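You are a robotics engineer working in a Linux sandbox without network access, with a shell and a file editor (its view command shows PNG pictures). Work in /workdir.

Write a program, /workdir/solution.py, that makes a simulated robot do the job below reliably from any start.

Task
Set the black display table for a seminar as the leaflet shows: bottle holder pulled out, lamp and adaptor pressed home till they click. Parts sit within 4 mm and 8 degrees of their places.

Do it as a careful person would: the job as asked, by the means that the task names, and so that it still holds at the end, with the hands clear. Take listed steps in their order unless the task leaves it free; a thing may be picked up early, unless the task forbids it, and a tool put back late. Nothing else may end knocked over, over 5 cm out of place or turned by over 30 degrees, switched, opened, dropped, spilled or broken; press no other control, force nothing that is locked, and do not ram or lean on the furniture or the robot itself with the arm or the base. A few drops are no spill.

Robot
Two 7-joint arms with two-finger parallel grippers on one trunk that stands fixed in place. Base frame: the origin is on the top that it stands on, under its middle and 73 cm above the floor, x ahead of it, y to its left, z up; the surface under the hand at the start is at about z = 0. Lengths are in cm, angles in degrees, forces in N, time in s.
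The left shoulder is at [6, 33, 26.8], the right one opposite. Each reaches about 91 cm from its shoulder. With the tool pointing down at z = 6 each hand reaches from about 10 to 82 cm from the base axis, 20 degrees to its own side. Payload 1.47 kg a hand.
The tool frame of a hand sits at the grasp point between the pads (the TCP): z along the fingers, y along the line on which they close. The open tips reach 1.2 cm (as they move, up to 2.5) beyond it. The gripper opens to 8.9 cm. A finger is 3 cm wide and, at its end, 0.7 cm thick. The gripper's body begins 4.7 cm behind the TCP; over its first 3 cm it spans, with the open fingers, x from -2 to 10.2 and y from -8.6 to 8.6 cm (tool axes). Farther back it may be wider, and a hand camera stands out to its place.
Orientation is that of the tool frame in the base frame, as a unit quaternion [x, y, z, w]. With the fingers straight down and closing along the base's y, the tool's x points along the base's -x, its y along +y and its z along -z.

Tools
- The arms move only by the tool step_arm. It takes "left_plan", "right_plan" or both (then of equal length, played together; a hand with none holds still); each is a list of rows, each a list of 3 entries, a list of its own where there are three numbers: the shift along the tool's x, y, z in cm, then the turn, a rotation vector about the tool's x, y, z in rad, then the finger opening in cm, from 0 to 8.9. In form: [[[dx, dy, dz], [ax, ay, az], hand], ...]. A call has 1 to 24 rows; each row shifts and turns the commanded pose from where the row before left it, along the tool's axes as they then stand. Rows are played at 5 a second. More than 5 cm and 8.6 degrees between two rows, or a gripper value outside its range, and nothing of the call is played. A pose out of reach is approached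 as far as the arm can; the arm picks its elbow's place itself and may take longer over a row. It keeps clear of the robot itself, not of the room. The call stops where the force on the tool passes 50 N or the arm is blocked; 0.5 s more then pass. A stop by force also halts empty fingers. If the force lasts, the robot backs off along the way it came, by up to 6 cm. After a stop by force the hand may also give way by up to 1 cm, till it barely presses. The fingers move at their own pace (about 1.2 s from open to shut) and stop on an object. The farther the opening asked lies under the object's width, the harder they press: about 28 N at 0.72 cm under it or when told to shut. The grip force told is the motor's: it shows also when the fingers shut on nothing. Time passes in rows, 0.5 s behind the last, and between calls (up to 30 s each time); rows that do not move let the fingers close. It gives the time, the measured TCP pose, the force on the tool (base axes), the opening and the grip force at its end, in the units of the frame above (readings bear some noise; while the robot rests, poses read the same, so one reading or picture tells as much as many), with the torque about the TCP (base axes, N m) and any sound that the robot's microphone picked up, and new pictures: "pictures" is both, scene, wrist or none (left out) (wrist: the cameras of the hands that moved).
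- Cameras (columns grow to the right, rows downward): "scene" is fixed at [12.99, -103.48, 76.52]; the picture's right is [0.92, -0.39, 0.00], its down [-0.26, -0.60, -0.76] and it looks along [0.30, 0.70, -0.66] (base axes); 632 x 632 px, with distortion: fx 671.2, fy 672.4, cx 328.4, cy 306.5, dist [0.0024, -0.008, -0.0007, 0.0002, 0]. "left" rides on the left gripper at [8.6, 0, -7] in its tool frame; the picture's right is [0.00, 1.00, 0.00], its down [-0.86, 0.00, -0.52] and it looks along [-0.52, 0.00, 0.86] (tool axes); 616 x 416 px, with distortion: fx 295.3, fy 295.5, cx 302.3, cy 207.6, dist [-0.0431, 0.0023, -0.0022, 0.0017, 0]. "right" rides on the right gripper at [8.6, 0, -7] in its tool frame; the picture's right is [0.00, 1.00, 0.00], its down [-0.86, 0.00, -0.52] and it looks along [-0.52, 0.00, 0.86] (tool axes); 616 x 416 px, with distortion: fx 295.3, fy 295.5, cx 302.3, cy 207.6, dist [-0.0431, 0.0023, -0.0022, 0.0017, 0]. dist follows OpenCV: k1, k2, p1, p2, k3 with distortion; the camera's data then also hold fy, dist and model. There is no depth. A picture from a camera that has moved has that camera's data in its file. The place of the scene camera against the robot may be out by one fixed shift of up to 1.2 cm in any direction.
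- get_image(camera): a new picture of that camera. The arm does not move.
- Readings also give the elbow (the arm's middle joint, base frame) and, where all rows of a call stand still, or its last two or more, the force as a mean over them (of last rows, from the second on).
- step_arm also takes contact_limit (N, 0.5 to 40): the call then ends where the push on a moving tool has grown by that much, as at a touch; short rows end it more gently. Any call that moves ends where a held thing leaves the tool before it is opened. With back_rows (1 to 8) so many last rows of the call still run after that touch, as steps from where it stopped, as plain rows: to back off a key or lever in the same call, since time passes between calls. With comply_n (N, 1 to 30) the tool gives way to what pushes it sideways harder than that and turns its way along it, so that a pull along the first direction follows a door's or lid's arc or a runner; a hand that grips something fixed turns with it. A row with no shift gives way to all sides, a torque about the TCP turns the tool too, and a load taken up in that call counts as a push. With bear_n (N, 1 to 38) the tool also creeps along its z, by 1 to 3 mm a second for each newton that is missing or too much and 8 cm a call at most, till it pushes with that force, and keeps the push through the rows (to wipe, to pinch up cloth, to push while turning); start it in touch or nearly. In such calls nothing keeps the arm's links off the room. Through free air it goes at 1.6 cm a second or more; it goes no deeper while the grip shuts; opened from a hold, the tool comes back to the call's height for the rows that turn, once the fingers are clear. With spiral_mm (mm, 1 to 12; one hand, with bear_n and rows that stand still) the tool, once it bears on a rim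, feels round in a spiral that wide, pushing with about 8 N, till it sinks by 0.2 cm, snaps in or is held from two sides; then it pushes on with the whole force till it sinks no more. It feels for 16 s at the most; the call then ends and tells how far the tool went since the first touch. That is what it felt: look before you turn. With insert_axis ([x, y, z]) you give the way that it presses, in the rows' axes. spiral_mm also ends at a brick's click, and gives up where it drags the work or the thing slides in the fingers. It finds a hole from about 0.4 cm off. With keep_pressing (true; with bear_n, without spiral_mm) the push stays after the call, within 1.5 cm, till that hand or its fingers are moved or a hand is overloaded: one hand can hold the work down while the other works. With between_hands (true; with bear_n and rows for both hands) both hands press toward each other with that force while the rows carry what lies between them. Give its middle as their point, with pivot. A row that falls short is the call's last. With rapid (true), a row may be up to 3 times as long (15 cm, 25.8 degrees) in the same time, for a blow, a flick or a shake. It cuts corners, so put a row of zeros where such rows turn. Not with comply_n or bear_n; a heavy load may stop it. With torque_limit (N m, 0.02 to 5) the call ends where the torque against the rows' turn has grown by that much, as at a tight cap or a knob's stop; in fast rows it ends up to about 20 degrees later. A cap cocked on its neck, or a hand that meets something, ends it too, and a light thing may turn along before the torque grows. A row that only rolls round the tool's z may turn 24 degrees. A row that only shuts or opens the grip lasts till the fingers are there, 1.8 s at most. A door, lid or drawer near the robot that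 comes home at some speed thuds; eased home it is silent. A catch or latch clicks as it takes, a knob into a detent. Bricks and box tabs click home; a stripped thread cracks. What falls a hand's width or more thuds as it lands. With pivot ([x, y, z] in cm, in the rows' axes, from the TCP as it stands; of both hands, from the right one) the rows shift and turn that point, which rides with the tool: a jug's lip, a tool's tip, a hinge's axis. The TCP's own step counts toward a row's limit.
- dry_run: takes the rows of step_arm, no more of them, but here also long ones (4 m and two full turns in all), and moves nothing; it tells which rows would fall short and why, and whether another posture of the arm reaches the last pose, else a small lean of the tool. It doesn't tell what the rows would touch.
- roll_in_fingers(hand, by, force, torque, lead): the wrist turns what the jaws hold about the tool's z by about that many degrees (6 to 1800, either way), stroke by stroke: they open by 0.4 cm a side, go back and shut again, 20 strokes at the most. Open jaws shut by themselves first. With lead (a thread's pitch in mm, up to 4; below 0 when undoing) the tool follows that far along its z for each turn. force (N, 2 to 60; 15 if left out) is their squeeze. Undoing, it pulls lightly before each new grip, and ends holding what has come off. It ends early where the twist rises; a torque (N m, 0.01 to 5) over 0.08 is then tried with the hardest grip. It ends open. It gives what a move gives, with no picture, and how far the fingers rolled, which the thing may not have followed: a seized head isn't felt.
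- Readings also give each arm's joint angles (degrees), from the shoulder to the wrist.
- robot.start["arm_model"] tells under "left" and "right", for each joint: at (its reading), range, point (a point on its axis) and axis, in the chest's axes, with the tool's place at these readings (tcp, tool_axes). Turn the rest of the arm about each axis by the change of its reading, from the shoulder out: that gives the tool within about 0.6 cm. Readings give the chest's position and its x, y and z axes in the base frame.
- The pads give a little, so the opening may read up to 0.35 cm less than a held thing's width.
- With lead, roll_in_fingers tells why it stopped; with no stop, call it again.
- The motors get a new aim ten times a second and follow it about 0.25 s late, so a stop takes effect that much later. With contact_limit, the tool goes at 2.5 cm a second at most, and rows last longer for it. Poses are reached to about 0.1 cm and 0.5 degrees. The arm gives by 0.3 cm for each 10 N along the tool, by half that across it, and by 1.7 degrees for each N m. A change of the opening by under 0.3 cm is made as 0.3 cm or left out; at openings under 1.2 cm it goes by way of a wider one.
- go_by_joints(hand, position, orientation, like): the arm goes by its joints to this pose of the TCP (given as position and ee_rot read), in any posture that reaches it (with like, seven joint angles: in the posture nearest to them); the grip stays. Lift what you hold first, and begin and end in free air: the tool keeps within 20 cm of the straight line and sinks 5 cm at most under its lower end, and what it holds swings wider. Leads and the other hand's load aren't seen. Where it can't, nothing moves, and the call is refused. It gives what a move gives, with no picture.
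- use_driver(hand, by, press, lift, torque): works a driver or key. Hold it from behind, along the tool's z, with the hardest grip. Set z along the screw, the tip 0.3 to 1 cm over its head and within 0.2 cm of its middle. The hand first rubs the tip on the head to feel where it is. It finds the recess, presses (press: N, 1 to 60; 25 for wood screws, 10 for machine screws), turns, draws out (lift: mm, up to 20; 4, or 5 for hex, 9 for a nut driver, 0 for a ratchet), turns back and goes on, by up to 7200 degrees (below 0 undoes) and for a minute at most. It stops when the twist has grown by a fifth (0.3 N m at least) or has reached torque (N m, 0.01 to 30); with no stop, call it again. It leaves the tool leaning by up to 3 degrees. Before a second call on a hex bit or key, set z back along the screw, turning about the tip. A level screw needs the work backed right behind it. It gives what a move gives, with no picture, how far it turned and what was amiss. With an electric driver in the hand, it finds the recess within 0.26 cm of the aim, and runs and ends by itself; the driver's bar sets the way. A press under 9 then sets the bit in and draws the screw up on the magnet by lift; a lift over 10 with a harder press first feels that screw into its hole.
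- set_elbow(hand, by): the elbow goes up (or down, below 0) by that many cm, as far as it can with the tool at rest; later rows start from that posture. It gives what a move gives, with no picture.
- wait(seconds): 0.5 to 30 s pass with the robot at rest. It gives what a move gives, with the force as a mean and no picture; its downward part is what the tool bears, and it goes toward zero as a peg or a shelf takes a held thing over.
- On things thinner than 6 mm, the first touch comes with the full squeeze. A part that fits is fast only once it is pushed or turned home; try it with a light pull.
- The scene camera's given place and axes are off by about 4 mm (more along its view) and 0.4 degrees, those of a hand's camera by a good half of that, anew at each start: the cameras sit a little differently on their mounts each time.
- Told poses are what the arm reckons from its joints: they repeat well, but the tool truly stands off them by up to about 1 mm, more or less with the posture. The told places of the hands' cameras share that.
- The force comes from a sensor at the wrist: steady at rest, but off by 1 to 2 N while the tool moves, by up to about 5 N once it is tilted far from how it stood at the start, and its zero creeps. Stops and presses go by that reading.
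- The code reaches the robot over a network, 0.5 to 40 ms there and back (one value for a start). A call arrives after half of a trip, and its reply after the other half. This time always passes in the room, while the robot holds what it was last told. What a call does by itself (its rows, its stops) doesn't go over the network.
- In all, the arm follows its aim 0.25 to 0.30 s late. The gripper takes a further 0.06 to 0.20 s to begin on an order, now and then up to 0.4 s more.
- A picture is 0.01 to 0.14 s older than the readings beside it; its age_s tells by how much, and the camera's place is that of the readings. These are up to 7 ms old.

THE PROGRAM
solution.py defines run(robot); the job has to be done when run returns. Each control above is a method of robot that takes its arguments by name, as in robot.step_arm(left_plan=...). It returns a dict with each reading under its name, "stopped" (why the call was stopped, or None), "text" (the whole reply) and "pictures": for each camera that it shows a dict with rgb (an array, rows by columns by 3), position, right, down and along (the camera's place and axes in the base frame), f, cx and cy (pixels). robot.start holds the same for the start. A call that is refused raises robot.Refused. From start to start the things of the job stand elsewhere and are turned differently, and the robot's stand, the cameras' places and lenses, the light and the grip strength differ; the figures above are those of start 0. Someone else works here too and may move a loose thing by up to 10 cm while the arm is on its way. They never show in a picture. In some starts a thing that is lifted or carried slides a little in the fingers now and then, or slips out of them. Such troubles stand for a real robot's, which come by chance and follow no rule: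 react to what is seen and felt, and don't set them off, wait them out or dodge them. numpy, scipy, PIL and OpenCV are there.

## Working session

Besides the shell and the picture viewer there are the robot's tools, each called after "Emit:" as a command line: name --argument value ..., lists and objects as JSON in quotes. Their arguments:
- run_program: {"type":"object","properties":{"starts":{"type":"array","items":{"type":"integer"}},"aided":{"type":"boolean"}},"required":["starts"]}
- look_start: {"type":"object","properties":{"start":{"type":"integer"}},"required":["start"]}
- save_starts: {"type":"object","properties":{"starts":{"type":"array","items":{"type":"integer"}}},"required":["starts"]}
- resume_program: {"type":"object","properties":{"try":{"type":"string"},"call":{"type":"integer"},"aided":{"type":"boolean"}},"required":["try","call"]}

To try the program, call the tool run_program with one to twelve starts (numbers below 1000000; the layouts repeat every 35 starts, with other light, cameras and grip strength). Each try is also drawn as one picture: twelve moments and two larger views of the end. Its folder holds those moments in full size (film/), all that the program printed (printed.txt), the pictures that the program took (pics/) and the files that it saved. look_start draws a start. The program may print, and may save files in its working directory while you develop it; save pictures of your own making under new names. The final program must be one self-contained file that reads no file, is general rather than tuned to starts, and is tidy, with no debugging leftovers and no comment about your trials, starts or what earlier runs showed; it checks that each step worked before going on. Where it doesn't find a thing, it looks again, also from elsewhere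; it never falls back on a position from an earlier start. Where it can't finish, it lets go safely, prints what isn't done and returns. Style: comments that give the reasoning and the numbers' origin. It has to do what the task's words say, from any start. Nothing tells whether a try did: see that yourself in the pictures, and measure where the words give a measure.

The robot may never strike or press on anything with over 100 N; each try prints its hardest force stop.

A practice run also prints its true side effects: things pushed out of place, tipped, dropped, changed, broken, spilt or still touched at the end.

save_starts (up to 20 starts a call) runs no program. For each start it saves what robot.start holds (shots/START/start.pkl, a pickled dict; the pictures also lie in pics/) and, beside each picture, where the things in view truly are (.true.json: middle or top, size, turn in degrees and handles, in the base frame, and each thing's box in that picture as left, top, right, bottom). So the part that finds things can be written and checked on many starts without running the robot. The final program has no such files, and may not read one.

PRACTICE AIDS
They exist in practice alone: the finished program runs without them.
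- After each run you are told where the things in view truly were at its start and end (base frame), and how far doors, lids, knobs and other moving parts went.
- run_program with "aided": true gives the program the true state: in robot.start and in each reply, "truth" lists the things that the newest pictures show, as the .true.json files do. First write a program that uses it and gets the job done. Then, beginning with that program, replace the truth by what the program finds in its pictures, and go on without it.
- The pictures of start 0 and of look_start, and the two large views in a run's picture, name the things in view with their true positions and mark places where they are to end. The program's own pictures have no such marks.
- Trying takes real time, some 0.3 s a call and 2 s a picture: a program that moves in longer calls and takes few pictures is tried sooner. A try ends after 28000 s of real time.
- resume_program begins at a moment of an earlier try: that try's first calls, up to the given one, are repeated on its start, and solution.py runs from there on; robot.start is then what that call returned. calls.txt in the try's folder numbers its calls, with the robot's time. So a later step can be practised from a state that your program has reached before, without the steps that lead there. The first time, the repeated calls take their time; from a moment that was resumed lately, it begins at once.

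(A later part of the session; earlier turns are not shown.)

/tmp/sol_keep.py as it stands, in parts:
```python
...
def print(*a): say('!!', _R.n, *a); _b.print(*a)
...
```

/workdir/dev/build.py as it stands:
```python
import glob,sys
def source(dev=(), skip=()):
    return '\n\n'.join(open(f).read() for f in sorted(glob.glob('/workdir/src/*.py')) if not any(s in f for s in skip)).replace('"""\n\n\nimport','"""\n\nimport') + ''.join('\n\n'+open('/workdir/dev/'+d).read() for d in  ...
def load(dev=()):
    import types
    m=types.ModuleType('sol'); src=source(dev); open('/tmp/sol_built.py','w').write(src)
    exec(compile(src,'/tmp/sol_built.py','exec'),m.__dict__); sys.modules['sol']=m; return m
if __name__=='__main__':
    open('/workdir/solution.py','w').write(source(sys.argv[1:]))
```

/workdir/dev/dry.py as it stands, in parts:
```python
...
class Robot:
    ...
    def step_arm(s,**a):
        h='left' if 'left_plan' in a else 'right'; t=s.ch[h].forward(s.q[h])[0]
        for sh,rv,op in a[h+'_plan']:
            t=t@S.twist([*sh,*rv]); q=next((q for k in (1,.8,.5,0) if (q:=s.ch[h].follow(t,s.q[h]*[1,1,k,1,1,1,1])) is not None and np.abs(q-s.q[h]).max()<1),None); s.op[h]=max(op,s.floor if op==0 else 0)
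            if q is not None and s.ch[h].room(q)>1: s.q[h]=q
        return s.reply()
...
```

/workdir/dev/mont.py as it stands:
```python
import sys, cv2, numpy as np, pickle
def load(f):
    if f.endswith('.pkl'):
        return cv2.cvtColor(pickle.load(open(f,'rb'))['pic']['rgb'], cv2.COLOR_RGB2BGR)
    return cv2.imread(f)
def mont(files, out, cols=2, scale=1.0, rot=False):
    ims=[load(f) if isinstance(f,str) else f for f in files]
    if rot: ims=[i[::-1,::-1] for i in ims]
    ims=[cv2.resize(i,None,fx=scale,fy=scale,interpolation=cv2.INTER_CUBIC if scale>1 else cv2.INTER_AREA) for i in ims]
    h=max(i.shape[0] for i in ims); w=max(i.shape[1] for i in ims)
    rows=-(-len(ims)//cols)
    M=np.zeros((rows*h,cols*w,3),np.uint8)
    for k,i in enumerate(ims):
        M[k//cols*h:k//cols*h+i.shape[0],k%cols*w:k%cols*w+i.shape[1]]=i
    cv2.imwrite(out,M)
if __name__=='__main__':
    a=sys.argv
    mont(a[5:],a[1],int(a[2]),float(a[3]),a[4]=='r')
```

Emit:
run_program --starts '[600,601,602,603,604,605,606,607,608,609,610,611]' --aided false

```text
start 600: the program ran to its end; ended at 763 s after 504 calls; force stops 0; side effects: none; picture: runs/036_start600/film.png
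truly, at the start (base frame, cm): small bottle middle [23.2, 7.8, 8.3], turned 103.0 degrees; display tablet middle [33.5, -34.4, 8.1], turned -8.0 degrees; phone middle [32.8, -39.1, 8.2], turned -8.0 degrees; board marker middle [48.8, 37.6, 7.1], turned -122.0 degrees; board marker middle [45.7, 32.5, 7.1], turned -122.0 degrees; lamp post middle [53.4, 27.5, 9.7], turned -122.0 degrees; lamp head middle [20.0, -17.4, 1.0], turned -170.0 degrees; display table bottle holder middle [35.5, 16.4, 5.0], slid to 0.0 (shut 0.0, open 8.6); leaflet middle [58.4, -1.3, 20.0], turned -91.0 degrees; adaptor rest middle [23.9, -7.6, 1.3], turned -90.0 degrees; device block middle [33.1, -36.8, 1.5], turned -98.0 degrees; marker board middle [51.2, 32.4, 1.8], turned -122.0 degrees; model table middle [27.1, 48.5, 2.7], turned -90.0 degrees
truly, at the end (base frame, cm): small bottle middle [25.5, 16.4, 9.5], turned -168.0 degrees; display tablet middle [28.9, -3.6, 11.3], turned 90.0 degrees; phone middle [29.1, -20.5, 11.5], turned 90.0 degrees; board marker middle [39.6, 6.5, 11.4], turned -91.0 degrees; board marker middle [39.6, 3.2, 11.4], turned -14.0 degrees; pen block middle [39.6, 4.9, 6.9], turned -90.0 degrees; lamp post middle [39.6, -24.3, 12.7], turned 0.0 degrees; lamp head middle [39.6, -18.7, 20.9], turned -90.0 degrees; mains adaptor middle [40.1, -12.2, 8.3], turned -90.0 degrees
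truly, parts that move: display table bottle holder slides from 0 (shut) to 86 (open) mm: 0 at the start, 0 to 86 on the way, 86 at the end

start 601: the program ran to its end; ended at 778 s after 519 calls; force stops 0; side effects: none; picture: runs/036_start601/film.png
truly, at the start (base frame, cm): small bottle middle [25.7, 9.1, 8.3], turned -46.0 degrees; display tablet middle [27.9, -35.2, 8.1], turned 6.0 degrees; phone middle [28.4, -39.9, 8.2], turned 6.0 degrees; board marker middle [45.3, 39.4, 7.1], turned -82.0 degrees; board marker middle [46.2, 33.5, 7.1], turned -82.0 degrees; pen block middle [8.5, 19.0, 2.2], turned 162.0 degrees; lamp post middle [55.3, 34.6, 9.7], turned -82.0 degrees; lamp head middle [13.4, -17.7, 1.0], turned -66.0 degrees; leaflet middle [55.1, -3.6, 20.0], turned -82.0 degrees; display table bottle holder middle [35.5, 16.4, 5.0], slid to 0.0 (shut 0.0, open 8.6); adaptor rest middle [23.9, -7.6, 1.3], turned -90.0 degrees; marker board middle [50.5, 36.9, 1.8], turned -82.0 degrees; model table middle [27.2, 48.4, 2.7], turned -90.0 degrees; device block middle [28.2, -37.7, 1.5], turned -84.0 degrees
truly, at the end (base frame, cm): small bottle middle [25.4, 16.2, 9.5], turned -27.0 degrees; display tablet middle [28.9, -3.5, 11.3], turned 90.0 degrees; phone middle [29.1, -20.4, 11.5], turned 90.0 degrees; board marker middle [39.6, 6.5, 11.4], turned -48.0 degrees; board marker middle [39.6, 3.2, 11.4], turned 8.0 degrees; pen block middle [39.6, 4.9, 6.9], turned 90.0 degrees; lamp post middle [39.6, -24.3, 12.7], turned 0.0 degrees; lamp head middle [39.6, -18.7, 21.0], turned -90.0 degrees; mains adaptor middle [40.1, -12.0, 8.3], turned -90.0 degrees
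truly, parts that move: display table bottle holder slides from 0 (shut) to 86 (open) mm: 0 at the start, 0 to 86 on the way, 86 at the end

start 602: the program ran to its end; ended at 878 s after 556 calls; force stops 0; side effects: none; picture: runs/036_start602/film.png
truly, at the start (base frame, cm): small bottle middle [24.7, 17.6, 8.3], turned -48.0 degrees; display tablet middle [33.3, -31.1, 8.1], turned -25.0 degrees; phone middle [31.3, -35.4, 8.2], turned -25.0 degrees; board marker middle [40.7, 33.6, 7.1], turned -61.0 degrees; board marker middle [43.6, 28.3, 7.1], turned -61.0 degrees; pen block middle [17.2, 5.3, 2.2], turned -85.0 degrees; lamp post middle [51.8, 32.6, 9.7], turned -61.0 degrees; lamp head middle [14.5, -18.9, 1.0], turned -69.0 degrees; mains adaptor middle [16.5, 15.7, 3.0], turned 122.0 degrees; display table bottle holder middle [35.5, 16.4, 5.0], slid to -0.0 (shut 0.0, open 8.6); leaflet middle [55.8, 0.3, 20.0], turned -88.0 degrees; marker board middle [46.4, 33.0, 1.8], turned -61.0 degrees; adaptor rest middle [23.9, -7.6, 1.3], turned -90.0 degrees; model table middle [27.2, 48.4, 2.7], turned -90.0 degrees; model table rest middle [27.4, 53.1, 1.4], turned -90.0 degrees; model star base middle [44.2, 56.9, 2.2], turned -90.0 degrees
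truly, at the end (base frame, cm): small bottle middle [25.4, 16.4, 9.5], turned 78.0 degrees; display tablet middle [28.9, -3.5, 11.2], turned 90.0 degrees; phone middle [29.1, -20.3, 11.5], turned 90.0 degrees; board marker middle [39.7, 6.6, 11.4], turned 8.0 degrees; board marker middle [39.6, 3.3, 11.4], turned 32.0 degrees; pen block middle [39.6, 4.9, 6.9], turned -90.0 degrees; lamp post middle [39.6, -24.3, 12.7], turned -89.0 degrees; lamp head middle [39.5, -18.7, 21.0], turned -89.0 degrees; mains adaptor middle [40.1, -12.0, 8.3], turned 90.0 degrees
truly, parts that move: display table bottle holder slides from 0 (shut) to 86 (open) mm: -0 at the start, -0 to 86 on the way, 86 at the end

start 603: the program ran to its end; ended at 817 s after 555 calls; force stops 0; side effects: none; picture: runs/036_start603/film.png
truly, at the start (base frame, cm): small bottle middle [20.6, 14.1, 8.3], turned -21.0 degrees; display tablet middle [28.2, -30.3, 8.1], turned 1.0 degrees; phone middle [28.3, -35.0, 8.2], turned 1.0 degrees; board marker middle [35.4, 42.5, 7.1], turned -89.0 degrees; board marker middle [35.5, 36.5, 7.1], turned -89.0 degrees; pen block middle [7.5, -8.5, 2.2], turned 28.0 degrees; lamp post middle [44.7, 36.4, 9.7], turned -89.0 degrees; lamp head middle [17.4, -20.0, 1.0], turned 144.0 degrees; mains adaptor middle [27.9, 34.8, 3.0], turned 108.0 degrees; leaflet middle [51.7, -1.4, 20.0], turned -92.0 degrees; model star base middle [39.1, 61.9, 2.2], turned -90.0 degrees; marker board middle [40.2, 39.4, 1.8], turned -89.0 degrees; model table middle [22.1, 53.5, 2.7], turned -90.0 degrees; display table bottle holder middle [30.5, 21.4, 5.0], slid to 0.0 (shut 0.0, open 8.6); model bottle middle [26.8, 66.4, 3.5], turned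 -90.0 degrees; model table rest middle [22.4, 58.2, 1.4], turned -90.0 degrees
truly, at the end (base frame, cm): small bottle middle [20.5, 21.5, 9.5], turned -54.0 degrees; board marker middle [34.6, 11.6, 11.4], turned -60.0 degrees; board marker middle [34.6, 8.3, 11.4], turned 4.0 degrees; pen block middle [34.6, 10.0, 6.9], turned -90.0 degrees; lamp post middle [34.6, -19.3, 12.7], turned -90.0 degrees; lamp head middle [34.6, -13.7, 21.0], turned -90.0 degrees; mains adaptor middle [35.1, -7.0, 8.3], turned 90.0 degrees
truly, parts that move: display table bottle holder slides from 0 (shut) to 86 (open) mm: 0 at the start, 0 to 86 on the way, 86 at the end
Trouble: the bottle slipped out of the fingers

start 604: the program ran to its end; ended at 632 s after 420 calls; force stops 0; side effects: none; picture: runs/036_start604/film.png
truly, at the start (base frame, cm): small bottle middle [9.9, -4.5, 8.3], turned 129.0 degrees; display tablet middle [30.0, -59.8, 8.1], turned -10.0 degrees; phone middle [29.1, -64.4, 8.2], turned -10.0 degrees; board marker middle [40.5, 12.4, 7.1], turned -83.0 degrees; board marker middle [41.3, 6.5, 7.1], turned -83.0 degrees; pen block middle [24.7, -11.2, 2.2], turned 156.0 degrees; lamp post middle [50.5, 7.5, 9.7], turned -83.0 degrees; lamp head middle [21.9, -41.9, 1.0], turned -175.0 degrees; mains adaptor middle [23.5, -18.0, 3.0], turned 158.0 degrees; display table bottle holder middle [35.5, -8.6, 5.0], slid to 0.0 (shut 0.0, open 8.6); grey castor wheel middle [18.3, -76.8, 0.9], turned -90.0 degrees; grey castor wheel middle [18.3, -85.2, 0.9], turned -90.0 degrees; castor stem middle [18.3, -92.5, 2.8], turned -90.0 degrees; marker board middle [45.6, 9.9, 1.8], turned -83.0 degrees; leaflet middle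 [56.5, -30.6, 20.0], turned -96.0 degrees; device block middle [29.5, -62.2, 1.5], turned -100.0 degrees
truly, at the end (base frame, cm): small bottle middle [25.6, -8.6, 9.5], turned 111.0 degrees; display tablet middle [28.9, -28.5, 11.2], turned 90.0 degrees; phone middle [29.1, -45.5, 11.5], turned 90.0 degrees; board marker middle [39.7, -18.4, 11.4], turned -171.0 degrees; board marker middle [39.7, -21.7, 11.4], turned 10.0 degrees; pen block middle [39.6, -20.1, 6.9], turned 90.0 degrees; lamp post middle [39.6, -49.3, 12.7], turned 0.0 degrees; lamp head middle [39.6, -43.7, 20.8], turned -90.0 degrees; mains adaptor middle [40.1, -37.2, 8.3], turned 90.0 degrees
truly, parts that move: display table bottle holder slides from 0 (shut) to 86 (open) mm: 0 at the start, 0 to 86 on the way, 86 at the end

start 605: the program ran to its end; ended at 831 s after 539 calls; force stops 0; side effects: none; picture: runs/036_start605/film.png
truly, at the start (base frame, cm): small bottle middle [25.2, 35.0, 8.3], turned -2.0 degrees; display tablet middle [34.9, -30.6, 8.1], turned -7.0 degrees; phone middle [34.3, -35.3, 8.2], turned -7.0 degrees; board marker middle [32.2, 34.3, 7.1], turned -90.0 degrees; board marker middle [32.2, 28.3, 7.1], turned -90.0 degrees; lamp post middle [41.4, 28.1, 9.7], turned -90.0 degrees; lamp head middle [23.2, -19.2, 1.0], turned -28.0 degrees; mains adaptor middle [26.5, 19.2, 3.0], turned -56.0 degrees; leaflet middle [55.7, 0.4, 20.0], turned -84.0 degrees; model star base middle [44.1, 56.9, 2.2], turned -90.0 degrees; marker board middle [36.9, 31.1, 1.8], turned -90.0 degrees; model table middle [27.1, 48.5, 2.7], turned -90.0 degrees; display table bottle holder middle [35.5, 16.4, 5.0], slid to 0.0 (shut 0.0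, open 8.6); model bottle middle [31.8, 61.4, 3.5], turned -90.0 degrees; model table rest middle [27.4, 53.2, 1.4], turned -90.0 degrees; adaptor rest middle [23.9, -7.6, 1.3], turned -90.0 degrees
truly, at the end (base frame, cm): small bottle middle [25.4, 16.5, 9.5], turned -26.0 degrees; display tablet middle [28.9, -3.6, 11.2], turned 90.0 degrees; phone middle [29.1, -20.5, 11.5], turned 90.0 degrees; board marker middle [39.5, 6.5, 11.4], turned -3.0 degrees; board marker middle [39.5, 3.2, 11.4], turned 2.0 degrees; pen block middle [39.5, 4.9, 6.9], turned 90.0 degrees; lamp post middle [39.6, -24.3, 12.7], turned -90.0 degrees; lamp head middle [39.6, -18.7, 21.0], turned -90.0 degrees; mains adaptor middle [40.1, -12.0, 8.3], turned -90.0 degrees
truly, parts that move: display table bottle holder slides from 0 (shut) to 86 (open) mm: 0 at the start, 0 to 86 on the way, 86 at the end

start 606: the program ran to its end; ended at 709 s after 471 calls; force stops 0; side effects: none; picture: runs/036_start606/film.png
truly, at the start (base frame, cm): display tablet middle [39.7, -31.3, 8.1], turned -1.0 degrees; phone middle [39.7, -36.1, 8.2], turned -1.0 degrees; board marker middle [43.5, 42.1, 7.1], turned -122.0 degrees; board marker middle [40.3, 37.0, 7.1], turned -122.0 degrees; pen block middle [24.7, -33.4, 2.2], turned -95.0 degrees; lamp post middle [48.0, 31.9, 9.7], turned -122.0 degrees; lamp head middle [26.6, -21.2, 1.0], turned -104.0 degrees; mains adaptor middle [15.6, -18.6, 3.0], turned -114.0 degrees; leaflet middle [56.5, -4.6, 20.0], turned -92.0 degrees; display table bottle holder middle [35.5, 16.4, 5.0], slid to 0.0 (shut 0.0, open 8.6); adaptor rest middle [23.9, -7.6, 1.3], turned -90.0 degrees; marker board middle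 [45.7, 36.9, 1.8], turned -122.0 degrees; model table middle [27.1, 48.5, 2.7], turned -90.0 degrees; device block middle [39.7, -33.8, 1.5], turned -91.0 degrees; model table rest middle [27.4, 53.2, 1.4], turned -90.0 degrees; model star base middle [44.1, 56.9, 2.2], turned -90.0 degrees
truly, at the end (base frame, cm): small bottle middle [25.5, 16.3, 9.5], turned -34.0 degrees; display tablet middle [28.9, -3.6, 11.2], turned 90.0 degrees; phone middle [29.1, -20.4, 11.5], turned 90.0 degrees; board marker middle [39.5, 6.5, 11.4], turned 87.0 degrees; board marker middle [39.5, 3.3, 11.4], turned -32.0 degrees; pen block middle [39.5, 4.9, 6.9], turned 90.0 degrees; lamp post middle [39.6, -24.3, 12.7], turned 0.0 degrees; lamp head middle [39.6, -18.7, 21.0], turned -89.0 degrees; mains adaptor middle [40.1, -12.2, 8.3], turned -90.0 degrees
truly, parts that move: display table bottle holder slides from 0 (shut) to 86 (open) mm: 0 at the start, 0 to 86 on the way, 86 at the end

start 607: the program ran to its end; ended at 698 s after 454 calls; force stops 0; side effects: none; picture: runs/036_start607/film.png
truly, at the start (base frame, cm): small bottle middle [23.8, -17.4, 8.3], turned -75.0 degrees; display tablet middle [41.3, -53.8, 8.1], turned 17.0 degrees; phone middle [42.6, -58.3, 8.2], turned 17.0 degrees; board marker middle [47.8, 20.5, 7.1], turned -112.0 degrees; board marker middle [45.6, 14.9, 7.1], turned -112.0 degrees; pen block middle [11.3, -23.3, 2.2], turned 61.0 degrees; lamp post middle [54.0, 11.4, 9.7], turned -112.0 degrees; lamp head middle [15.8, -43.5, 1.0], turned 25.0 degrees; mains adaptor middle [15.5, -5.8, 3.0], turned -168.0 degrees; leaflet middle [56.4, -19.5, 20.0], turned -84.0 degrees; display table bottle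 holder middle [35.5, -3.6, 5.0], slid to 0.0 (shut 0.0, open 8.6); adaptor rest middle [23.9, -27.6, 1.3], turned -90.0 degrees; model table middle [27.2, 28.5, 2.7], turned -90.0 degrees; marker board middle [51.0, 15.8, 1.8], turned -112.0 degrees; device block middle [42.0, -56.1, 1.5], turned -73.0 degrees
truly, at the end (base frame, cm): small bottle middle [25.4, -3.5, 9.5], turned -92.0 degrees; display tablet middle [28.9, -23.4, 11.2], turned 90.0 degrees; phone middle [29.1, -40.4, 11.5], turned 90.0 degrees; board marker middle [39.5, -13.5, 11.4], turned 160.0 degrees; board marker middle [39.5, -16.8, 11.4], turned -23.0 degrees; pen block middle [39.6, -15.1, 6.9], turned 90.0 degrees; lamp post middle [39.6, -44.3, 12.7], turned 90.0 degrees; lamp head middle [39.6, -38.7, 21.0], turned -90.0 degrees; mains adaptor middle [40.1, -32.0, 8.3], turned -90.0 degrees
truly, parts that move: display table bottle holder slides from 0 (shut) to 86 (open) mm: 0 at the start, 0 to 86 on the way, 86 at the end

start 608: the program ran to its end; ended at 822 s after 539 calls; force stops 0; side effects: none; picture: runs/036_start608/film.png
truly, at the start (base frame, cm): small bottle middle [22.0, 14.5, 8.3], turned 96.0 degrees; display tablet middle [39.6, -33.6, 8.1], turned -15.0 degrees; phone middle [38.4, -38.2, 8.2], turned -15.0 degrees; board marker middle [42.2, 40.2, 7.1], turned -73.0 degrees; board marker middle [44.0, 34.5, 7.1], turned -73.0 degrees; pen block middle [23.3, 1.0, 2.2], turned -135.0 degrees; lamp post middle [52.8, 37.0, 9.7], turned -73.0 degrees; lamp head middle [23.4, -19.5, 1.0], turned 63.0 degrees; mains adaptor middle [12.8, -14.4, 3.0], turned 118.0 degrees; leaflet middle [55.7, 0.0, 20.0], turned -89.0 degrees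; display table bottle holder middle [35.5, 16.4, 5.0], slid to 0.0 (shut 0.0, open 8.6); adaptor rest middle [23.9, -7.6, 1.3], turned -90.0 degrees; marker board middle [47.7, 38.5, 1.8], turned -73.0 degrees; device block middle [39.0, -36.0, 1.5], turned -105.0 degrees; model table middle [27.2, 48.4, 2.7], turned -90.0 degrees; model table rest middle [27.4, 53.1, 1.4], turned -90.0 degrees
truly, at the end (base frame, cm): small bottle middle [25.4, 16.4, 9.5], turned 100.0 degrees; display tablet middle [28.9, -3.6, 11.3], turned 90.0 degrees; phone middle [29.1, -20.7, 11.5], turned 90.0 degrees; board marker middle [39.5, 6.6, 11.4], turned 137.0 degrees; board marker middle [39.5, 3.3, 11.4], turned 17.0 degrees; pen block middle [39.6, 4.9, 6.9], turned 90.0 degrees; lamp post middle [39.6, -24.3, 12.7], turned 0.0 degrees; lamp head middle [39.6, -18.7, 21.0], turned -90.0 degrees; mains adaptor middle [40.1, -12.2, 8.3], turned 90.0 degrees
truly, parts that move: display table bottle holder slides from 0 (shut) to 86 (open) mm: 0 at the start, 0 to 86 on the way, 86 at the end

start 609: the program ran to its end; ended at 778 s after 518 calls; force stops 0; side effects: none; picture: runs/036_start609/film.png
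truly, at the start (base frame, cm): small bottle middle [19.5, 33.3, 8.3], turned 152.0 degrees; display tablet middle [29.8, -33.2, 8.1], turned 8.0 degrees; phone middle [30.4, -37.9, 8.2], turned 8.0 degrees; board marker middle [43.4, 39.2, 7.1], turned -79.0 degrees; board marker middle [44.6, 33.3, 7.1], turned -79.0 degrees; pen block middle [21.6, 5.7, 2.2], turned -113.0 degrees; lamp post middle [53.6, 34.9, 9.7], turned -79.0 degrees; lamp head middle [19.5, -25.1, 1.0], turned -9.0 degrees; mains adaptor middle [18.0, -18.3, 3.0], turned 31.0 degrees; leaflet middle [57.3, -2.7, 20.0], turned -92.0 degrees; marker board middle [48.7, 37.0, 1.8], turned -79.0 degrees; display table bottle holder middle [35.5, 16.4, 5.0], slid to 0.0 (shut 0.0, open 8.6); adaptor rest middle [23.9, -7.6, 1.3], turned -90.0 degrees; model table middle [27.2, 48.4, 2.7], turned -90.0 degrees; model star base middle [44.2, 56.9, 2.2], turned -90.0 degrees; model table rest middle [27.4, 53.1, 1.4], turned -90.0 degrees
truly, at the end (base frame, cm): small bottle middle [25.5, 16.4, 9.5], turned 149.0 degrees; display tablet middle [28.9, -3.5, 11.2], turned 90.0 degrees; phone middle [29.1, -20.4, 11.5], turned 90.0 degrees; board marker middle [39.5, 6.6, 11.4], turned 133.0 degrees; board marker middle [39.5, 3.3, 11.4], turned 12.0 degrees; pen block middle [39.6, 4.9, 6.9], turned -90.0 degrees; lamp post middle [39.6, -24.3, 12.7], turned 0.0 degrees; lamp head middle [39.6, -18.7, 20.8], turned -90.0 degrees; mains adaptor middle [40.1, -12.2, 8.3], turned 90.0 degrees
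truly, parts that move: display table bottle holder slides from 0 (shut) to 86 (open) mm: 0 at the start, 0 to 86 on the way, 86 at the end

start 610: the program ran to its end; ended at 737 s after 478 calls; force stops 0; side effects: none; picture: runs/036_start610/film.png
truly, at the start (base frame, cm): small bottle middle [20.7, 26.6, 8.3], turned -149.0 degrees; display tablet middle [34.3, -32.7, 8.1], turned 3.0 degrees; phone middle [34.5, -37.5, 8.2], turned 3.0 degrees; board marker middle [41.7, 41.5, 7.1], turned -88.0 degrees; board marker middle [41.9, 35.5, 7.1], turned -88.0 degrees; pen block middle [10.9, -5.8, 2.2], turned 139.0 degrees; lamp post middle [51.1, 35.6, 9.7], turned -88.0 degrees; lamp head middle [23.2, -20.6, 1.0], turned -59.0 degrees; mains adaptor middle [25.1, 14.6, 3.0], turned 79.0 degrees; leaflet middle [57.1, -3.4, 20.0], turned -85.0 degrees; marker board middle [46.5, 38.4, 1.8], turned -88.0 degrees; model table middle [27.1, 48.5, 2.7], turned -90.0 degrees; model star base middle [44.1, 56.9, 2.2], turned -90.0 degrees; model table rest middle [27.4, 53.2, 1.4], turned -90.0 degrees; display table bottle holder middle [35.5, 16.4, 5.0], slid to 0.0 (shut 0.0, open 8.6); model bottle middle [31.8, 61.4, 3.5], turned -90.0 degrees
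truly, at the end (base frame, cm): small bottle middle [25.6, 16.2, 9.5], turned -152.0 degrees; display tablet middle [28.9, -3.3, 11.2], turned 90.0 degrees; phone middle [29.1, -20.4, 11.5], turned 90.0 degrees; board marker middle [39.7, 6.5, 11.4], turned -66.0 degrees; board marker middle [39.7, 3.3, 11.4], turned 2.0 degrees; pen block middle [39.6, 4.9, 6.9], turned 90.0 degrees; lamp post middle [39.6, -24.3, 12.7], turned 0.0 degrees; lamp head middle [39.6, -18.7, 20.6], turned -90.0 degrees; mains adaptor middle [40.1, -12.0, 8.3], turned 90.0 degrees
truly, parts that move: display table bottle holder slides from 0 (shut) to 86 (open) mm: 0 at the start, 0 to 86 on the way, 86 at the end

start 611: the program ran to its end; ended at 715 s after 482 calls; force stops 0; side effects: none; picture: runs/036_start611/film.png
truly, at the start (base frame, cm): small bottle middle [24.6, 23.7, 8.3], turned -109.0 degrees; display tablet middle [39.2, -31.7, 8.1], turned -9.0 degrees; phone middle [38.5, -36.3, 8.2], turned -9.0 degrees; board marker middle [43.4, 41.6, 7.1], turned -102.0 degrees; board marker middle [42.2, 35.8, 7.1], turned -102.0 degrees; pen block middle [26.1, 0.3, 2.2], turned -144.0 degrees; lamp post middle [51.1, 33.6, 9.7], turned -102.0 degrees; lamp head middle [14.3, -9.8, 1.0], turned -81.0 degrees; mains adaptor middle [17.1, 4.8, 3.0], turned 150.0 degrees; leaflet middle [57.1, -6.5, 20.0], turned -92.0 degrees; display table bottle holder middle [35.5, 16.4, 5.0], slid to 0.0 (shut 0.0, open 8.6); marker board middle [47.4, 37.5, 1.8], turned -102.0 degrees; model table middle [27.2, 48.4, 2.7], turned -90.0 degrees; adaptor rest middle [23.9, -7.6, 1.3], turned -90.0 degrees; model table rest middle [27.4, 53.1, 1.4],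 turned -90.0 degrees; model star base middle [44.2, 56.9, 2.2], turned -90.0 degrees
truly, at the end (base frame, cm): small bottle middle [25.7, 16.4, 9.5], turned -128.0 degrees; display tablet middle [28.9, -3.5, 11.2], turned 90.0 degrees; phone middle [29.1, -20.4, 11.5], turned 90.0 degrees; board marker middle [39.6, 6.6, 11.4], turned 109.0 degrees; board marker middle [39.7, 3.3, 11.4], turned -11.0 degrees; pen block middle [39.6, 4.9, 6.9], turned 90.0 degrees; lamp post middle [39.6, -24.3, 12.7], turned 0.0 degrees; lamp head middle [39.6, -18.7, 20.9], turned -90.0 degrees; mains adaptor middle [40.1, -12.2, 8.3], turned 90.0 degrees
truly, parts that move: display table bottle holder slides from 0 (shut) to 86 (open) mm: 0 at the start, 0 to 86 on the way, 85.8 at the end
```

View /workdir/runs/036_start610/film.png

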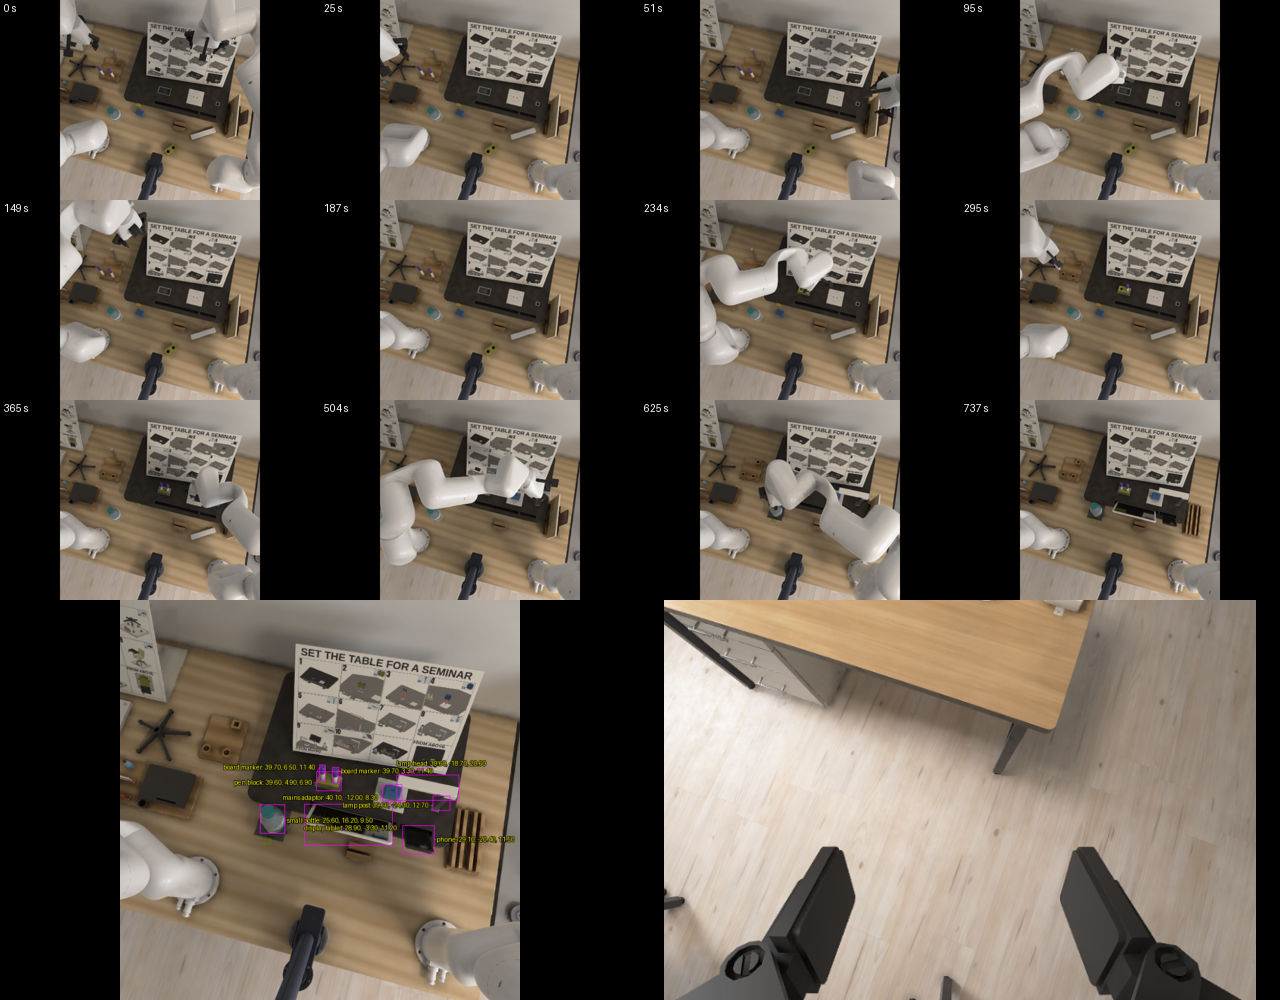

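```bash
cd /workdir; cat dev/sag.py; ls runs/036_start610; grep -n -i -E "snap|click|spiral" runs/036_start610/calls.txt | cut -c1-250
```

```text
from nd import *
import re
for d in sorted(glob.glob('/workdir/runs/'+sys.argv[1])):
    try: log=open(d+'/log.txt').read()
    except: continue
    if 'JUDGE' not in log: continue
    C=numbered(d); part=None; res=None
    for l in log.split('\n'):
        if l.startswith('== '): part=' '.join(w for w in l.split()[1:3] if not w[0].isdigit())
        if part!='lamp head': continue
        m=re.match(r'\s+plan lamp head (\w+) .*tilt ([\d.]+)',l)
        if m: hand,tilt=m[1],float(m[2]); sp=None
        m=re.match(r'\s+(\d+) hand .* ang ([\d.]+)',l)
        if m: last=int(m[1])
        m=re.match(r'\s+# (\d+) .*first touch',l)
        if m: sp=int(m[1])
        m=re.match(r'\s+(\d+) insert True',l)
        if m: res=(hand,tilt,sp,last,int(m[1]))
    if not res: continue
    hand,tilt,sp,last,n=res
    def tr(n): t=[t for t in C[n][2].get('truth') or [] if t['name']=='lamp head']; return t and t[0]['tilt']
    rot=lambda n:S.Rotation.from_quat(C[n][2][hand+'_ee_rot'])
    k=max(k for k in range(last) if C[k][0]=='wait')
    dr=np.degrees((rot(n)*rot(k).inv()).as_rotvec())
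    print(d[-12:],'%2.0f'%tilt,'S' if sp else '-','before',tr(k),'toolturn',dr.round(1),re.search(r'head \[[^,]*,[^,]*,([^\]]*)\] y\S+ t(\d+)',log.split('JUDGE')[1]).groups())
calls.txt
film
film.png
pics
printed.txt
solution.py
```

```bash
cd /workdir && sed -n 1,3p runs/036_start610/calls.txt | cut -c1-250; awk -F'[ ]+' '{print}' runs/036_start610/calls.txt | sed -n 285,350p | cut -c1-220; ls runs/036_start610/pics | sed -n 1,200p | tr '\n' ' '
```

```text
1 1.7 s step_arm
2 4.0 s step_arm
3 6.6 s go_by_joints
285 462.6 s step_arm
286 463.4 s step_arm
287 464.1 s step_arm
288 465.1 s step_arm
289 467.0 s step_arm
290 468.1 s wait
291 468.1 s get_image
292 470.3 s go_by_joints
293 472.2 s go_by_joints
294 474.9 s go_by_joints
295 476.2 s go_by_joints
296 477.5 s go_by_joints
297 479.1 s step_arm
298 480.1 s wait
299 480.2 s get_image
300 482.1 s step_arm
301 483.2 s wait
302 483.2 s get_image
303 484.0 s step_arm
304 485.8 s step_arm
305 486.9 s step_arm
306 487.9 s wait
307 488.0 s get_image
308 490.8 s step_arm
309 492.8 s go_by_joints
310 494.4 s go_by_joints
311 496.9 s go_by_joints
312 499.4 s go_by_joints
313 500.4 s wait
314 500.4 s get_image
315 502.7 s step_arm
316 503.7 s wait
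317 503.7 s get_image
318 504.8 s step_arm
319 506.5 s step_arm
320 507.5 s wait
321 507.5 s get_image
322 508.9 s step_arm
323 517.5 s step_arm
324 518.5 s step_arm
325 519.2 s step_arm
326 520.0 s step_arm
327 520.8 s step_arm
328 521.5 s step_arm
329 522.3 s step_arm
330 523.0 s step_arm
331 523.8 s step_arm
332 524.5 s step_arm
333 525.3 s step_arm
334 526.0 s step_arm
335 526.8 s step_arm
336 527.5 s step_arm
337 528.3 s step_arm
338 529.1 s step_arm
339 529.8 s step_arm
340 530.6 s step_arm
341 531.3 s step_arm
342 532.1 s step_arm
343 533.2 s step_arm
344 535.2 s step_arm
345 536.2 s wait
346 536.3 s get_image
347 537.5 s go_by_joints
348 539.8 s go_by_joints
349 541.7 s go_by_joints
350 544.0 s go_by_joints
000_left.json 000_left.png 000_right.json 000_right.png 000_scene.json 000_scene.png 014_left.json 014_left.png 031_right.json 031_right.png 035_right.json 035_right.png 039_right.json 039_right.png 042_right.json 042_right.png 046_right.json 046_right.png 061_left.json 061_left.png 065_left.json 065_left.png 069_left.json 069_left.png 073_left.json 073_left.png 078_left.json 078_left.png 095_right.json 095_right.png 115_left.json 115_left.png 118_left.json 118_left.png 124_left.json 124_left.png 129_left.json 129_left.png 133_left.json 133_left.png 137_left.json 137_left.png 142_left.json 142_left.png 150_left.json 150_left.png 153_left.json 153_left.png 159_left.json 159_left.png 164_left.json 164_left.png 168_left.json 168_left.png 172_left.json 172_left.png 177_left.json 177_left.png 183_left.json 183_left.png 186_left.json 186_left.png 191_left.json 191_left.png 197_left.json 197_left.png 200_left.json 200_left.png 207_left.json 207_left.png 224_right.json 224_right.png 227_right.json 227_right.png 233_right.json 233_right.png 239_right.json 239_right.png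 242_right.json 242_right.png 247_right.json 247_right.png 268_right.json 268_right.png 284_left.json 284_left.png 287_left.json 287_left.png 292_left.json 292_left.png 302_left.json 302_left.png 305_left.json 305_left.png 329_left.json 329_left.png 338_left.json 338_left.png 341_left.json 341_left.png 346_left.json 346_left.png 353_left.json 353_left.png 357_left.json 357_left.png 361_left.json 361_left.png 387_left.json 387_left.png 405_right.json 405_right.png 414_right.json 414_right.png 420_right.json 420_right.png 423_right.json 423_right.png 428_right.json 428_right.png 433_right.json 433_right.png 436_right.json 436_right.png 442_right.json 442_right.png 449_right.json 449_right.png 452_right.json 452_right.png 457_right.json 457_right.png 464_right.json 464_right.png 467_right.json 467_right.png 477_right.json 477_right.png 483_right.json 483_right.png 486_right.json 486_right.png 491_right.json 491_right.png 497_right.json 497_right.png 500_right.json 500_right.png 509_right.json 509_right.png 512_right.json 512_right.png 515_right.json 515_right.png 518_right.json 518_right.png 
```

```bash
cd /workdir/dev && export OMP_NUM_THREADS=1 OPENBLAS_NUM_THREADS=1; python3 sag.py '03[2-5]_*'; cat nd.py; cat rec.py | head -60
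```

```text
032_start351 30 - before 0 toolturn [-0.7  0.5 -0. ] ('20.9', '1')
032_start353 45 - before 0 toolturn [-0.2 -0.4 -0.3] ('21.0', '0')
032_start358  0 S before 0 toolturn [ 0.5  2.1 -1.8] ('20.7', '6')
032_start359 30 S before 1 toolturn [-1.5 -1.3 -1.2] ('20.8', '2')
032_start361 15 S before 1 toolturn [-0.2 -0.4  0.4] ('20.9', '1')
032_start362 30 S before 0 toolturn [-0.4 -1.1  0.5] ('21.0', '1')
032_start364 15 S before 2 toolturn [0.2 0.5 0.5] ('20.9', '1')
032_start369  0 S before 0 toolturn [-2.3 -1.1 -0.5] ('20.9', '2')
032_start371  0 S before 0 toolturn [-0.6 -0.1  0.2] ('21.0', '0')
032_start374 15 S before 70 toolturn [-0.2 -0.5  0.1] ('1.0', '0')
032_start377 15 S before 0 toolturn [-1.9 -1.5  0.2] ('20.8', '2')
032_start382 30 S before 1 toolturn [-0.4 -0.3 -0. ] ('20.9', '1')
033_start358  0 S before 1 toolturn [-1.8 -1.   0.1] ('20.9', '1')
033_start359 30 - before 2 toolturn [-0.5 -0.4 -0.1] ('20.8', '2')
033_start361 15 S before 1 toolturn [-1.4 -1.2 -1. ] ('20.8', '2')
033_start362 30 - before 0 toolturn [-0.3 -0.4 -0.4] ('21.0', '0')
033_start374 15 S before 0 toolturn [-2.3 -1.  -1. ] ('20.8', '2')
033_start400 45 - before 0 toolturn [ 0.1 -0.1  0.7] ('21.0', '0')
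033_start403  0 - before 2 toolturn [0.1 0.2 0.1] ('20.8', '2')
033_start405  0 S before 0 toolturn [-0.9 -1.7 -0.8] ('20.9', '1')
033_start411 15 S before 1 toolturn [-2.1 -1.8 -1. ] ('20.9', '2')
033_start417 30 S before 0 toolturn [-1.2 -0.3 -0.6] ('20.9', '1')
033_start419 30 - before 0 toolturn [-0.1 -0.3  0.3] ('21.0', '0')
033_start424 15 - before 0 toolturn [-0.5  0.1  0.6] ('21.0', '0')
034_start425 15 - before 0 toolturn [-0.5  0.   0.1] ('21.0', '0')
034_start426 15 - before 0 toolturn [0.1 0.4 0. ] ('21.0', '0')
034_start427 15 - before 0 toolturn [ 0.2 -0.1  0.3] ('21.0', '0')
034_start428 15 S before 2 toolturn [-0.5  0.1 -0.9] ('20.8', '2')
034_start430 15 - before 0 toolturn [ 0.  -0.8 -0.1] ('21.0', '0')
034_start432  0 - before 0 toolturn [-0.2  0.4 -0.1] ('21.0', '0')
034_start434 15 - before 1 toolturn [-0.2  0.2  0.2] ('21.0', '0')
034_start436 15 - before 0 toolturn [-0.1  0.3  0.1] ('21.0', '0')
034_start441 30 S before 2 toolturn [-0.3 -0.6 -0.3] ('20.8', '2')
034_start443 30 S before 0 toolturn [0.4 0.2 0.7] ('21.0', '0')
034_start450 15 S before 0 toolturn [ 0.  -0.  -0.2] ('21.0', '0')
034_start452 30 - before 1 toolturn [ 0.1 -0.   0.2] ('20.9', '1')
035_start487 30 S before 0 toolturn [-0.1  0.2 -0.3] ('21.0', '0')
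035_start522 30 - before 0 toolturn [ 0.5 -0.3  0.3] ('21.0', '0')
035_start557 30 S before 0 toolturn [0.2 0.  0. ] ('21.0', '0')
import sys,time; sys.path.insert(0,'/workdir/dev')
import build,numpy as np,glob,json,pickle,cv2; from calls import *
from mont import mont
np.set_printoptions(precision=2,suppress=True,linewidth=170)
S=build.load(['rec.py'])
NAMES = {'pen block':'pen block','adaptor':'mains adaptor','lamp post':'lamp post','lamp head':'lamp head','bottle':'small bottle','tablet':'display tablet','phone':'phone',
  'first marker':'board marker','second marker':'board marker','adaptor rest':'adaptor rest'}
class Fake:
    class Refused(Exception): pass
    def __init__(s,start): s.start=start
class Run:
    def __init__(s,d):
        s.d=d=d if d.startswith('/') else glob.glob('/workdir/runs/'+d)[0]; s.C=numbered(d); s.notes=pickle.load(open(d+'/notes.pkl','rb'))
        s.rig=S.Rig(Fake(s.C[0][2])); s.sc=S.Scene(s.rig); s.si=S.Sight(s.sc); s.pics=[n for n,c in enumerate(s.C) if c[0]=='get_image']
        if s.notes: s.cams(s.notes[0])
    def cams(s,note):
        for h,(e,g) in note['cams'].items(): s.rig.arms[h].camera.error=e; s.rig.arms[h].camera.gain=g
    def at(s,n):
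        s.rig.reading.update(next(c[2] for c in s.C[n::-1] if 'clock' in c[2]))
    def shot(s,n):
        c=s.C[n]; s.at(n); arm=s.rig.arms[c[1]['camera']]
        t=S.Shot(pic(c),arm.camera,arm.pose,arm.opening,arm.surroundings()); t.n=n; t.truth=c[2].get('truth') or []; return t
    def restore(s,note):
        """scene as before the note; gives part, arm, shot"""
        s.cams(note)
        for n,p in note['poses'].items(): s.sc.parts[n].pose=p
        for a in s.sc.arms: a.held=None
        arm=s.rig.arms[note['hand']]; arm.held=note['held'] and s.sc.parts[note['held']]; arm.hold=note['hold']
        n=min(k for k in s.pics if k>=note['n']+(note['kind']=='check'))
        return s.sc.parts[note['part']],arm,s.shot(n)
    def true(s,shot,part,near):
        ts=[t for t in shot.truth if t['name']==NAMES.get(part.name)]
        if not ts: return None
        t=min(ts,key=lambda t:S.length(np.array(t['centre'])-S.place_of(near))); P=near.copy(); P[:3,3]=t['centre']; return P
def overlay(shot,items,boxes=(),crop=None,scale=2,gamma=.7):
    im=cv2.resize((255*(shot.raw[...,::-1]/255.)**gamma).astype(np.uint8),None,fx=scale,fy=scale,interpolation=cv2.INTER_CUBIC)
    for shape,pose,col in items:
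        l=shot.lines(shape,pose,boxes)
        if len(l):
            for p in shot.project(S.carry(pose,l.points)): cv2.circle(im,tuple(np.round((p+.5)*scale-.5).astype(int)),1,col,-1)
    if crop is not None:
        c,r=crop; x,y=np.round(shot.project(np.array(c,float))*scale).astype(int); r=int(r*scale)
        im=cv2.copyMakeBorder(im,r,r,r,r,0); x=int(np.clip(x,0,616*scale)); y=int(np.clip(y,0,416*scale)); im=im[y:y+2*r,x:x+2*r].copy()
    cv2.putText(im,str(shot.n),(3,15),0,.5,(0,0,255),1)
    return im
# ---- development only: recorder
import pickle as _pickle, builtins as _b, time as _time
_log = None
def say(*a):
    global _log
    _log = _log or open('log.txt', 'w')
    _b.print(*[np.round(x, 2).tolist() if isinstance(x, np.ndarray) else (round(float(x), 2) if isinstance(x, (float, np.floating)) else x) for x in a], file=_log, flush=True)
class Recorder:
    def __init__(s, robot):
        s.r = robot; s.Refused = robot.Refused; s.start = robot.start; s.f = open('calls.pkl', 'wb'); s.n = 0; s.truth = {}; s.all = []; s.last = []
        s.keep('start', {}, robot.start)
    def keep(s, name, a, r):
        d = dict(r)
        d['pictures'] = {c: {**p, 'rgb': cv2.imencode('.png', p['rgb'], [cv2.IMWRITE_PNG_COMPRESSION, 1])[1]} for c, p in (r.get('pictures') or {}).items()}
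        _pickle.dump((name, a, d), s.f); s.f.flush()
        if r.get('truth') and r.get('pictures'): s.last = r['truth']; s.all += r['truth']
        for t in r.get('truth') or []: s.truth[t['name']] = t
    def __getattr__(s, name):
        def f(**a):
            try: r = getattr(s.r, name)(**a)
            except s.Refused as e:
                _pickle.dump((name, a, str(e)), s.f); say('   REFUSED', name, str(e)); raise
            s.n += 1; s.keep(name, a, r)
            extra = [l for l in r['text'].split('\n') if not l.startswith(('clock', 'left_', 'right_', 'chest', 'left joints', 'right joints', 'pictures', 'taken', 'head pan'))]
            extra = [l.replace('the force on the tool changed by as much as was asked; the commanded pose now lies on the row\'s line, as far along as the tool got', 'TOUCH') for l in extra]
            if extra: say('   #', s.n, name, r.get('clock'), ' | '.join(extra)[:420])
            return r
        return f
def tpose(t):
    return flat(t['centre'][0], t['centre'][1], t['yaw'], t['centre'][2])
```

```bash
cd /workdir && python3 - <<'E'
import cv2,numpy as np,json
ims=[cv2.imread(f'runs/036_start610/pics/{n}_left.png') for n in (346,353,361,387)]
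cv2.imwrite('v/a.png',np.vstack([np.hstack(ims[:2]),np.hstack(ims[2:])]))
for n in (346,353,357,361,387):
    j=json.load(open(f'runs/036_start610/pics/{n}_left.json')); print(n,j['position'],j['right'],j['along'])
E
cat dev/mkres.py | head -40
```

```text
346 [25.7, -24.49, 14.18] [-0.8534, -0.5212, 0.0018] [0.1213, -0.2019, -0.9718]
353 [39.56, -23.19, 39.37] [-1.0, 0.0033, -0.0004] [-0.0004, -0.2409, -0.9706]
357 [39.56, -23.21, 36.46] [-1.0, -0.0055, 0.0002] [0.0012, -0.2405, -0.9706]
361 [39.53, -23.15, 35.12] [-1.0, 0.0, -0.0028] [0.0027, -0.2372, -0.9715]
387 [39.57, -23.23, 43.05] [-1.0, 0.001, -0.0003] [0.0001, -0.2341, -0.9722]
"""mkres.py run:call ... : dev/res.py restores the scene of that moment and installs the fallen part"""
from nd import *
import base64,zlib
cases={}
for a in sys.argv[1:]:
    run,n=a.split(':'); n=int(n); R=Run(run); note=[x for x in R.notes if x['n']<n][-1]; R.at(n)
    st={k:v for k,v in R.C[0][2].items() if k in('arm_model','chest position','chest axes')}
    stand=next((x['poses'][note['part']] for x in R.notes if x['part']==note['part']),None)
    cases[round(R.rig.reading['clock'])]=dict(start=st,poses=note['poses'],cams=note['cams'],part=note['part'],stand=stand)
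open('/workdir/dev/res.py','w').write('''import base64,zlib
_CASES=_pickle.loads(zlib.decompress(base64.b64decode(%r)))
def run(robot):
    global _R,_job
    c=_CASES[min(_CASES,key=lambda t:abs(t-robot.start['clock']))]
    _R=Recorder(robot); _R.start={**c['start'],**robot.start}; _job=Job(_R); sc=_job.scene
    for n,p in c['poses'].items(): sc.parts[n].pose=p
    for a in sc.arms: a.camera.error,a.camera.gain=c['cams'][a.hand]
    for s in sc.seats.values(): s.clicked=s.part.name!=c['part']
    part=_job.busy=sc.parts[c['part']]
    if part.is_thin: part.stand=c['stand']
    try: say('RESULT',_job.attempt(functools.partial(_job.install,sc.seats[part.name])),sc.seats[part.name].filled)
    except Exception: say(_tb.format_exc()); raise
    finally: _pickle.dump(_notes, open('notes.pkl', 'wb')); say('END', _job.rig.reading.get('clock'), 'cpu', _time.process_time())
_wrap(Job,'drag',lambda r,s,part: say('  DRAG',part.name,r))
'''%base64.b64encode(zlib.compress(pickle.dumps(cases))))
print(list(cases))
```

View /workdir/v/a.png

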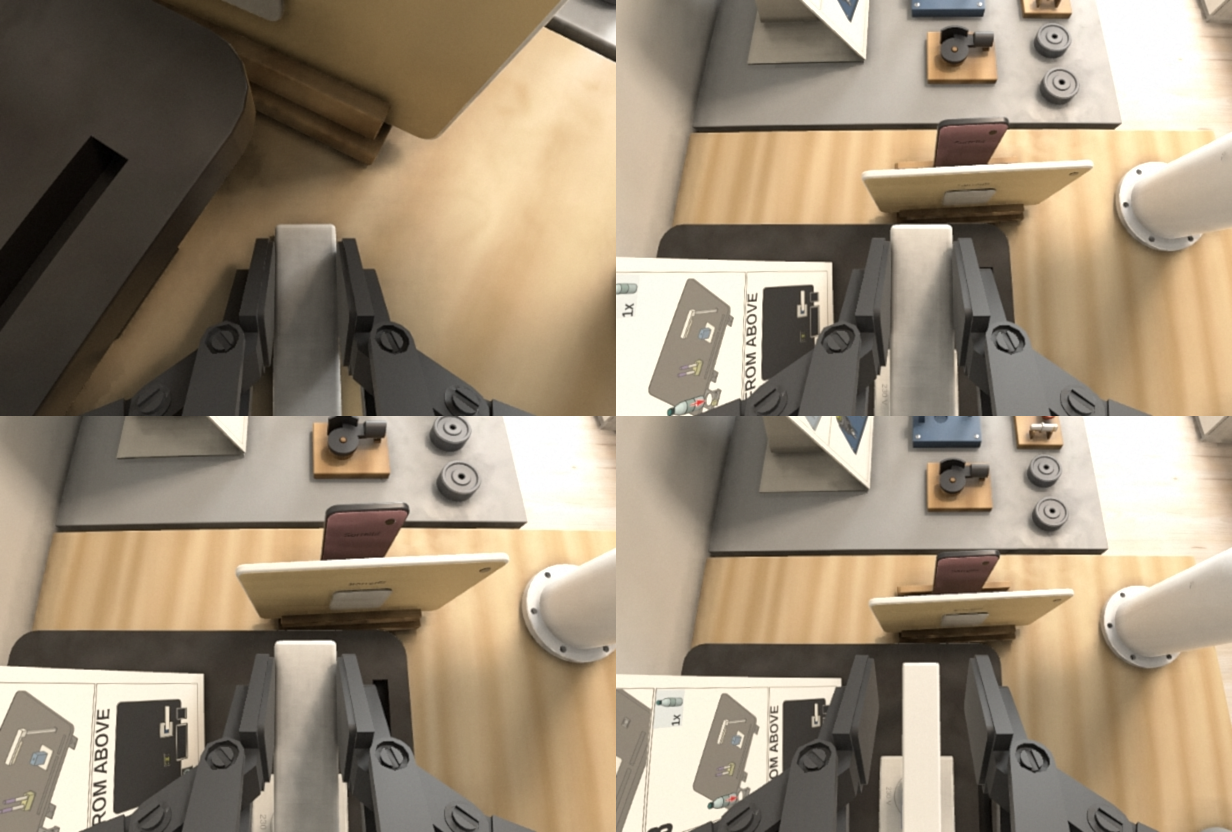

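```bash
cd /workdir && cp solution.py final_v2.py && cat > solution.py <<'E'
import numpy as np
from scipy.spatial.transform import Rotation as R
def run(robot):
    h='left'
    def show(tag,r):
        t=[t for t in robot.get_image(camera=h).get('truth') or [] if t['name'] in('lamp head',)]
        rot=R.from_quat(r[h+'_ee_rot'])
        print(tag,r[h+'_position'],np.degrees((rot*r0.inv()).as_rotvec()).round(1),'F',r[h+'_wrist_force'],'T',r[h+'_wrist_torque'],r.get('heard'),[(x['centre'],x['yaw'],x['tilt']) for x in t],(r.get('stopped') or '')[:50],[l for l in r['text'].split('\n') if 'first touch' in l])
        return r
    r=robot.start; r0=R.from_quat(r[h+'_ee_rot']); show('start',r); M=r0.as_matrix(); p0=np.array(r[h+'_position'])
    r=show('spiral',robot.step_arm(left_plan=[[[0,0,0],[0,0,0],0]]*2,bear_n=8,spiral_mm=5,insert_axis=(-M[2]).tolist()))
    N=R.from_quat(r[h+'_ee_rot']); foot=1.6*-M[2]
    d=N.apply(foot)-M@foot
    r=show('right',robot.step_arm(left_plan=[[N.inv().apply(d).tolist(),(N.inv()*r0).as_rotvec().tolist(),0]]))
    for k in range(13):
        N=R.from_quat(r[h+'_ee_rot'])
        r=show('push%d'%k,robot.step_arm(left_plan=[[N.inv().apply([0,0,-0.2]).tolist(),[0,0,0],0]]))
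        if r[h+'_wrist_force'][2]>35: break
E
```

```text
(no output)
```

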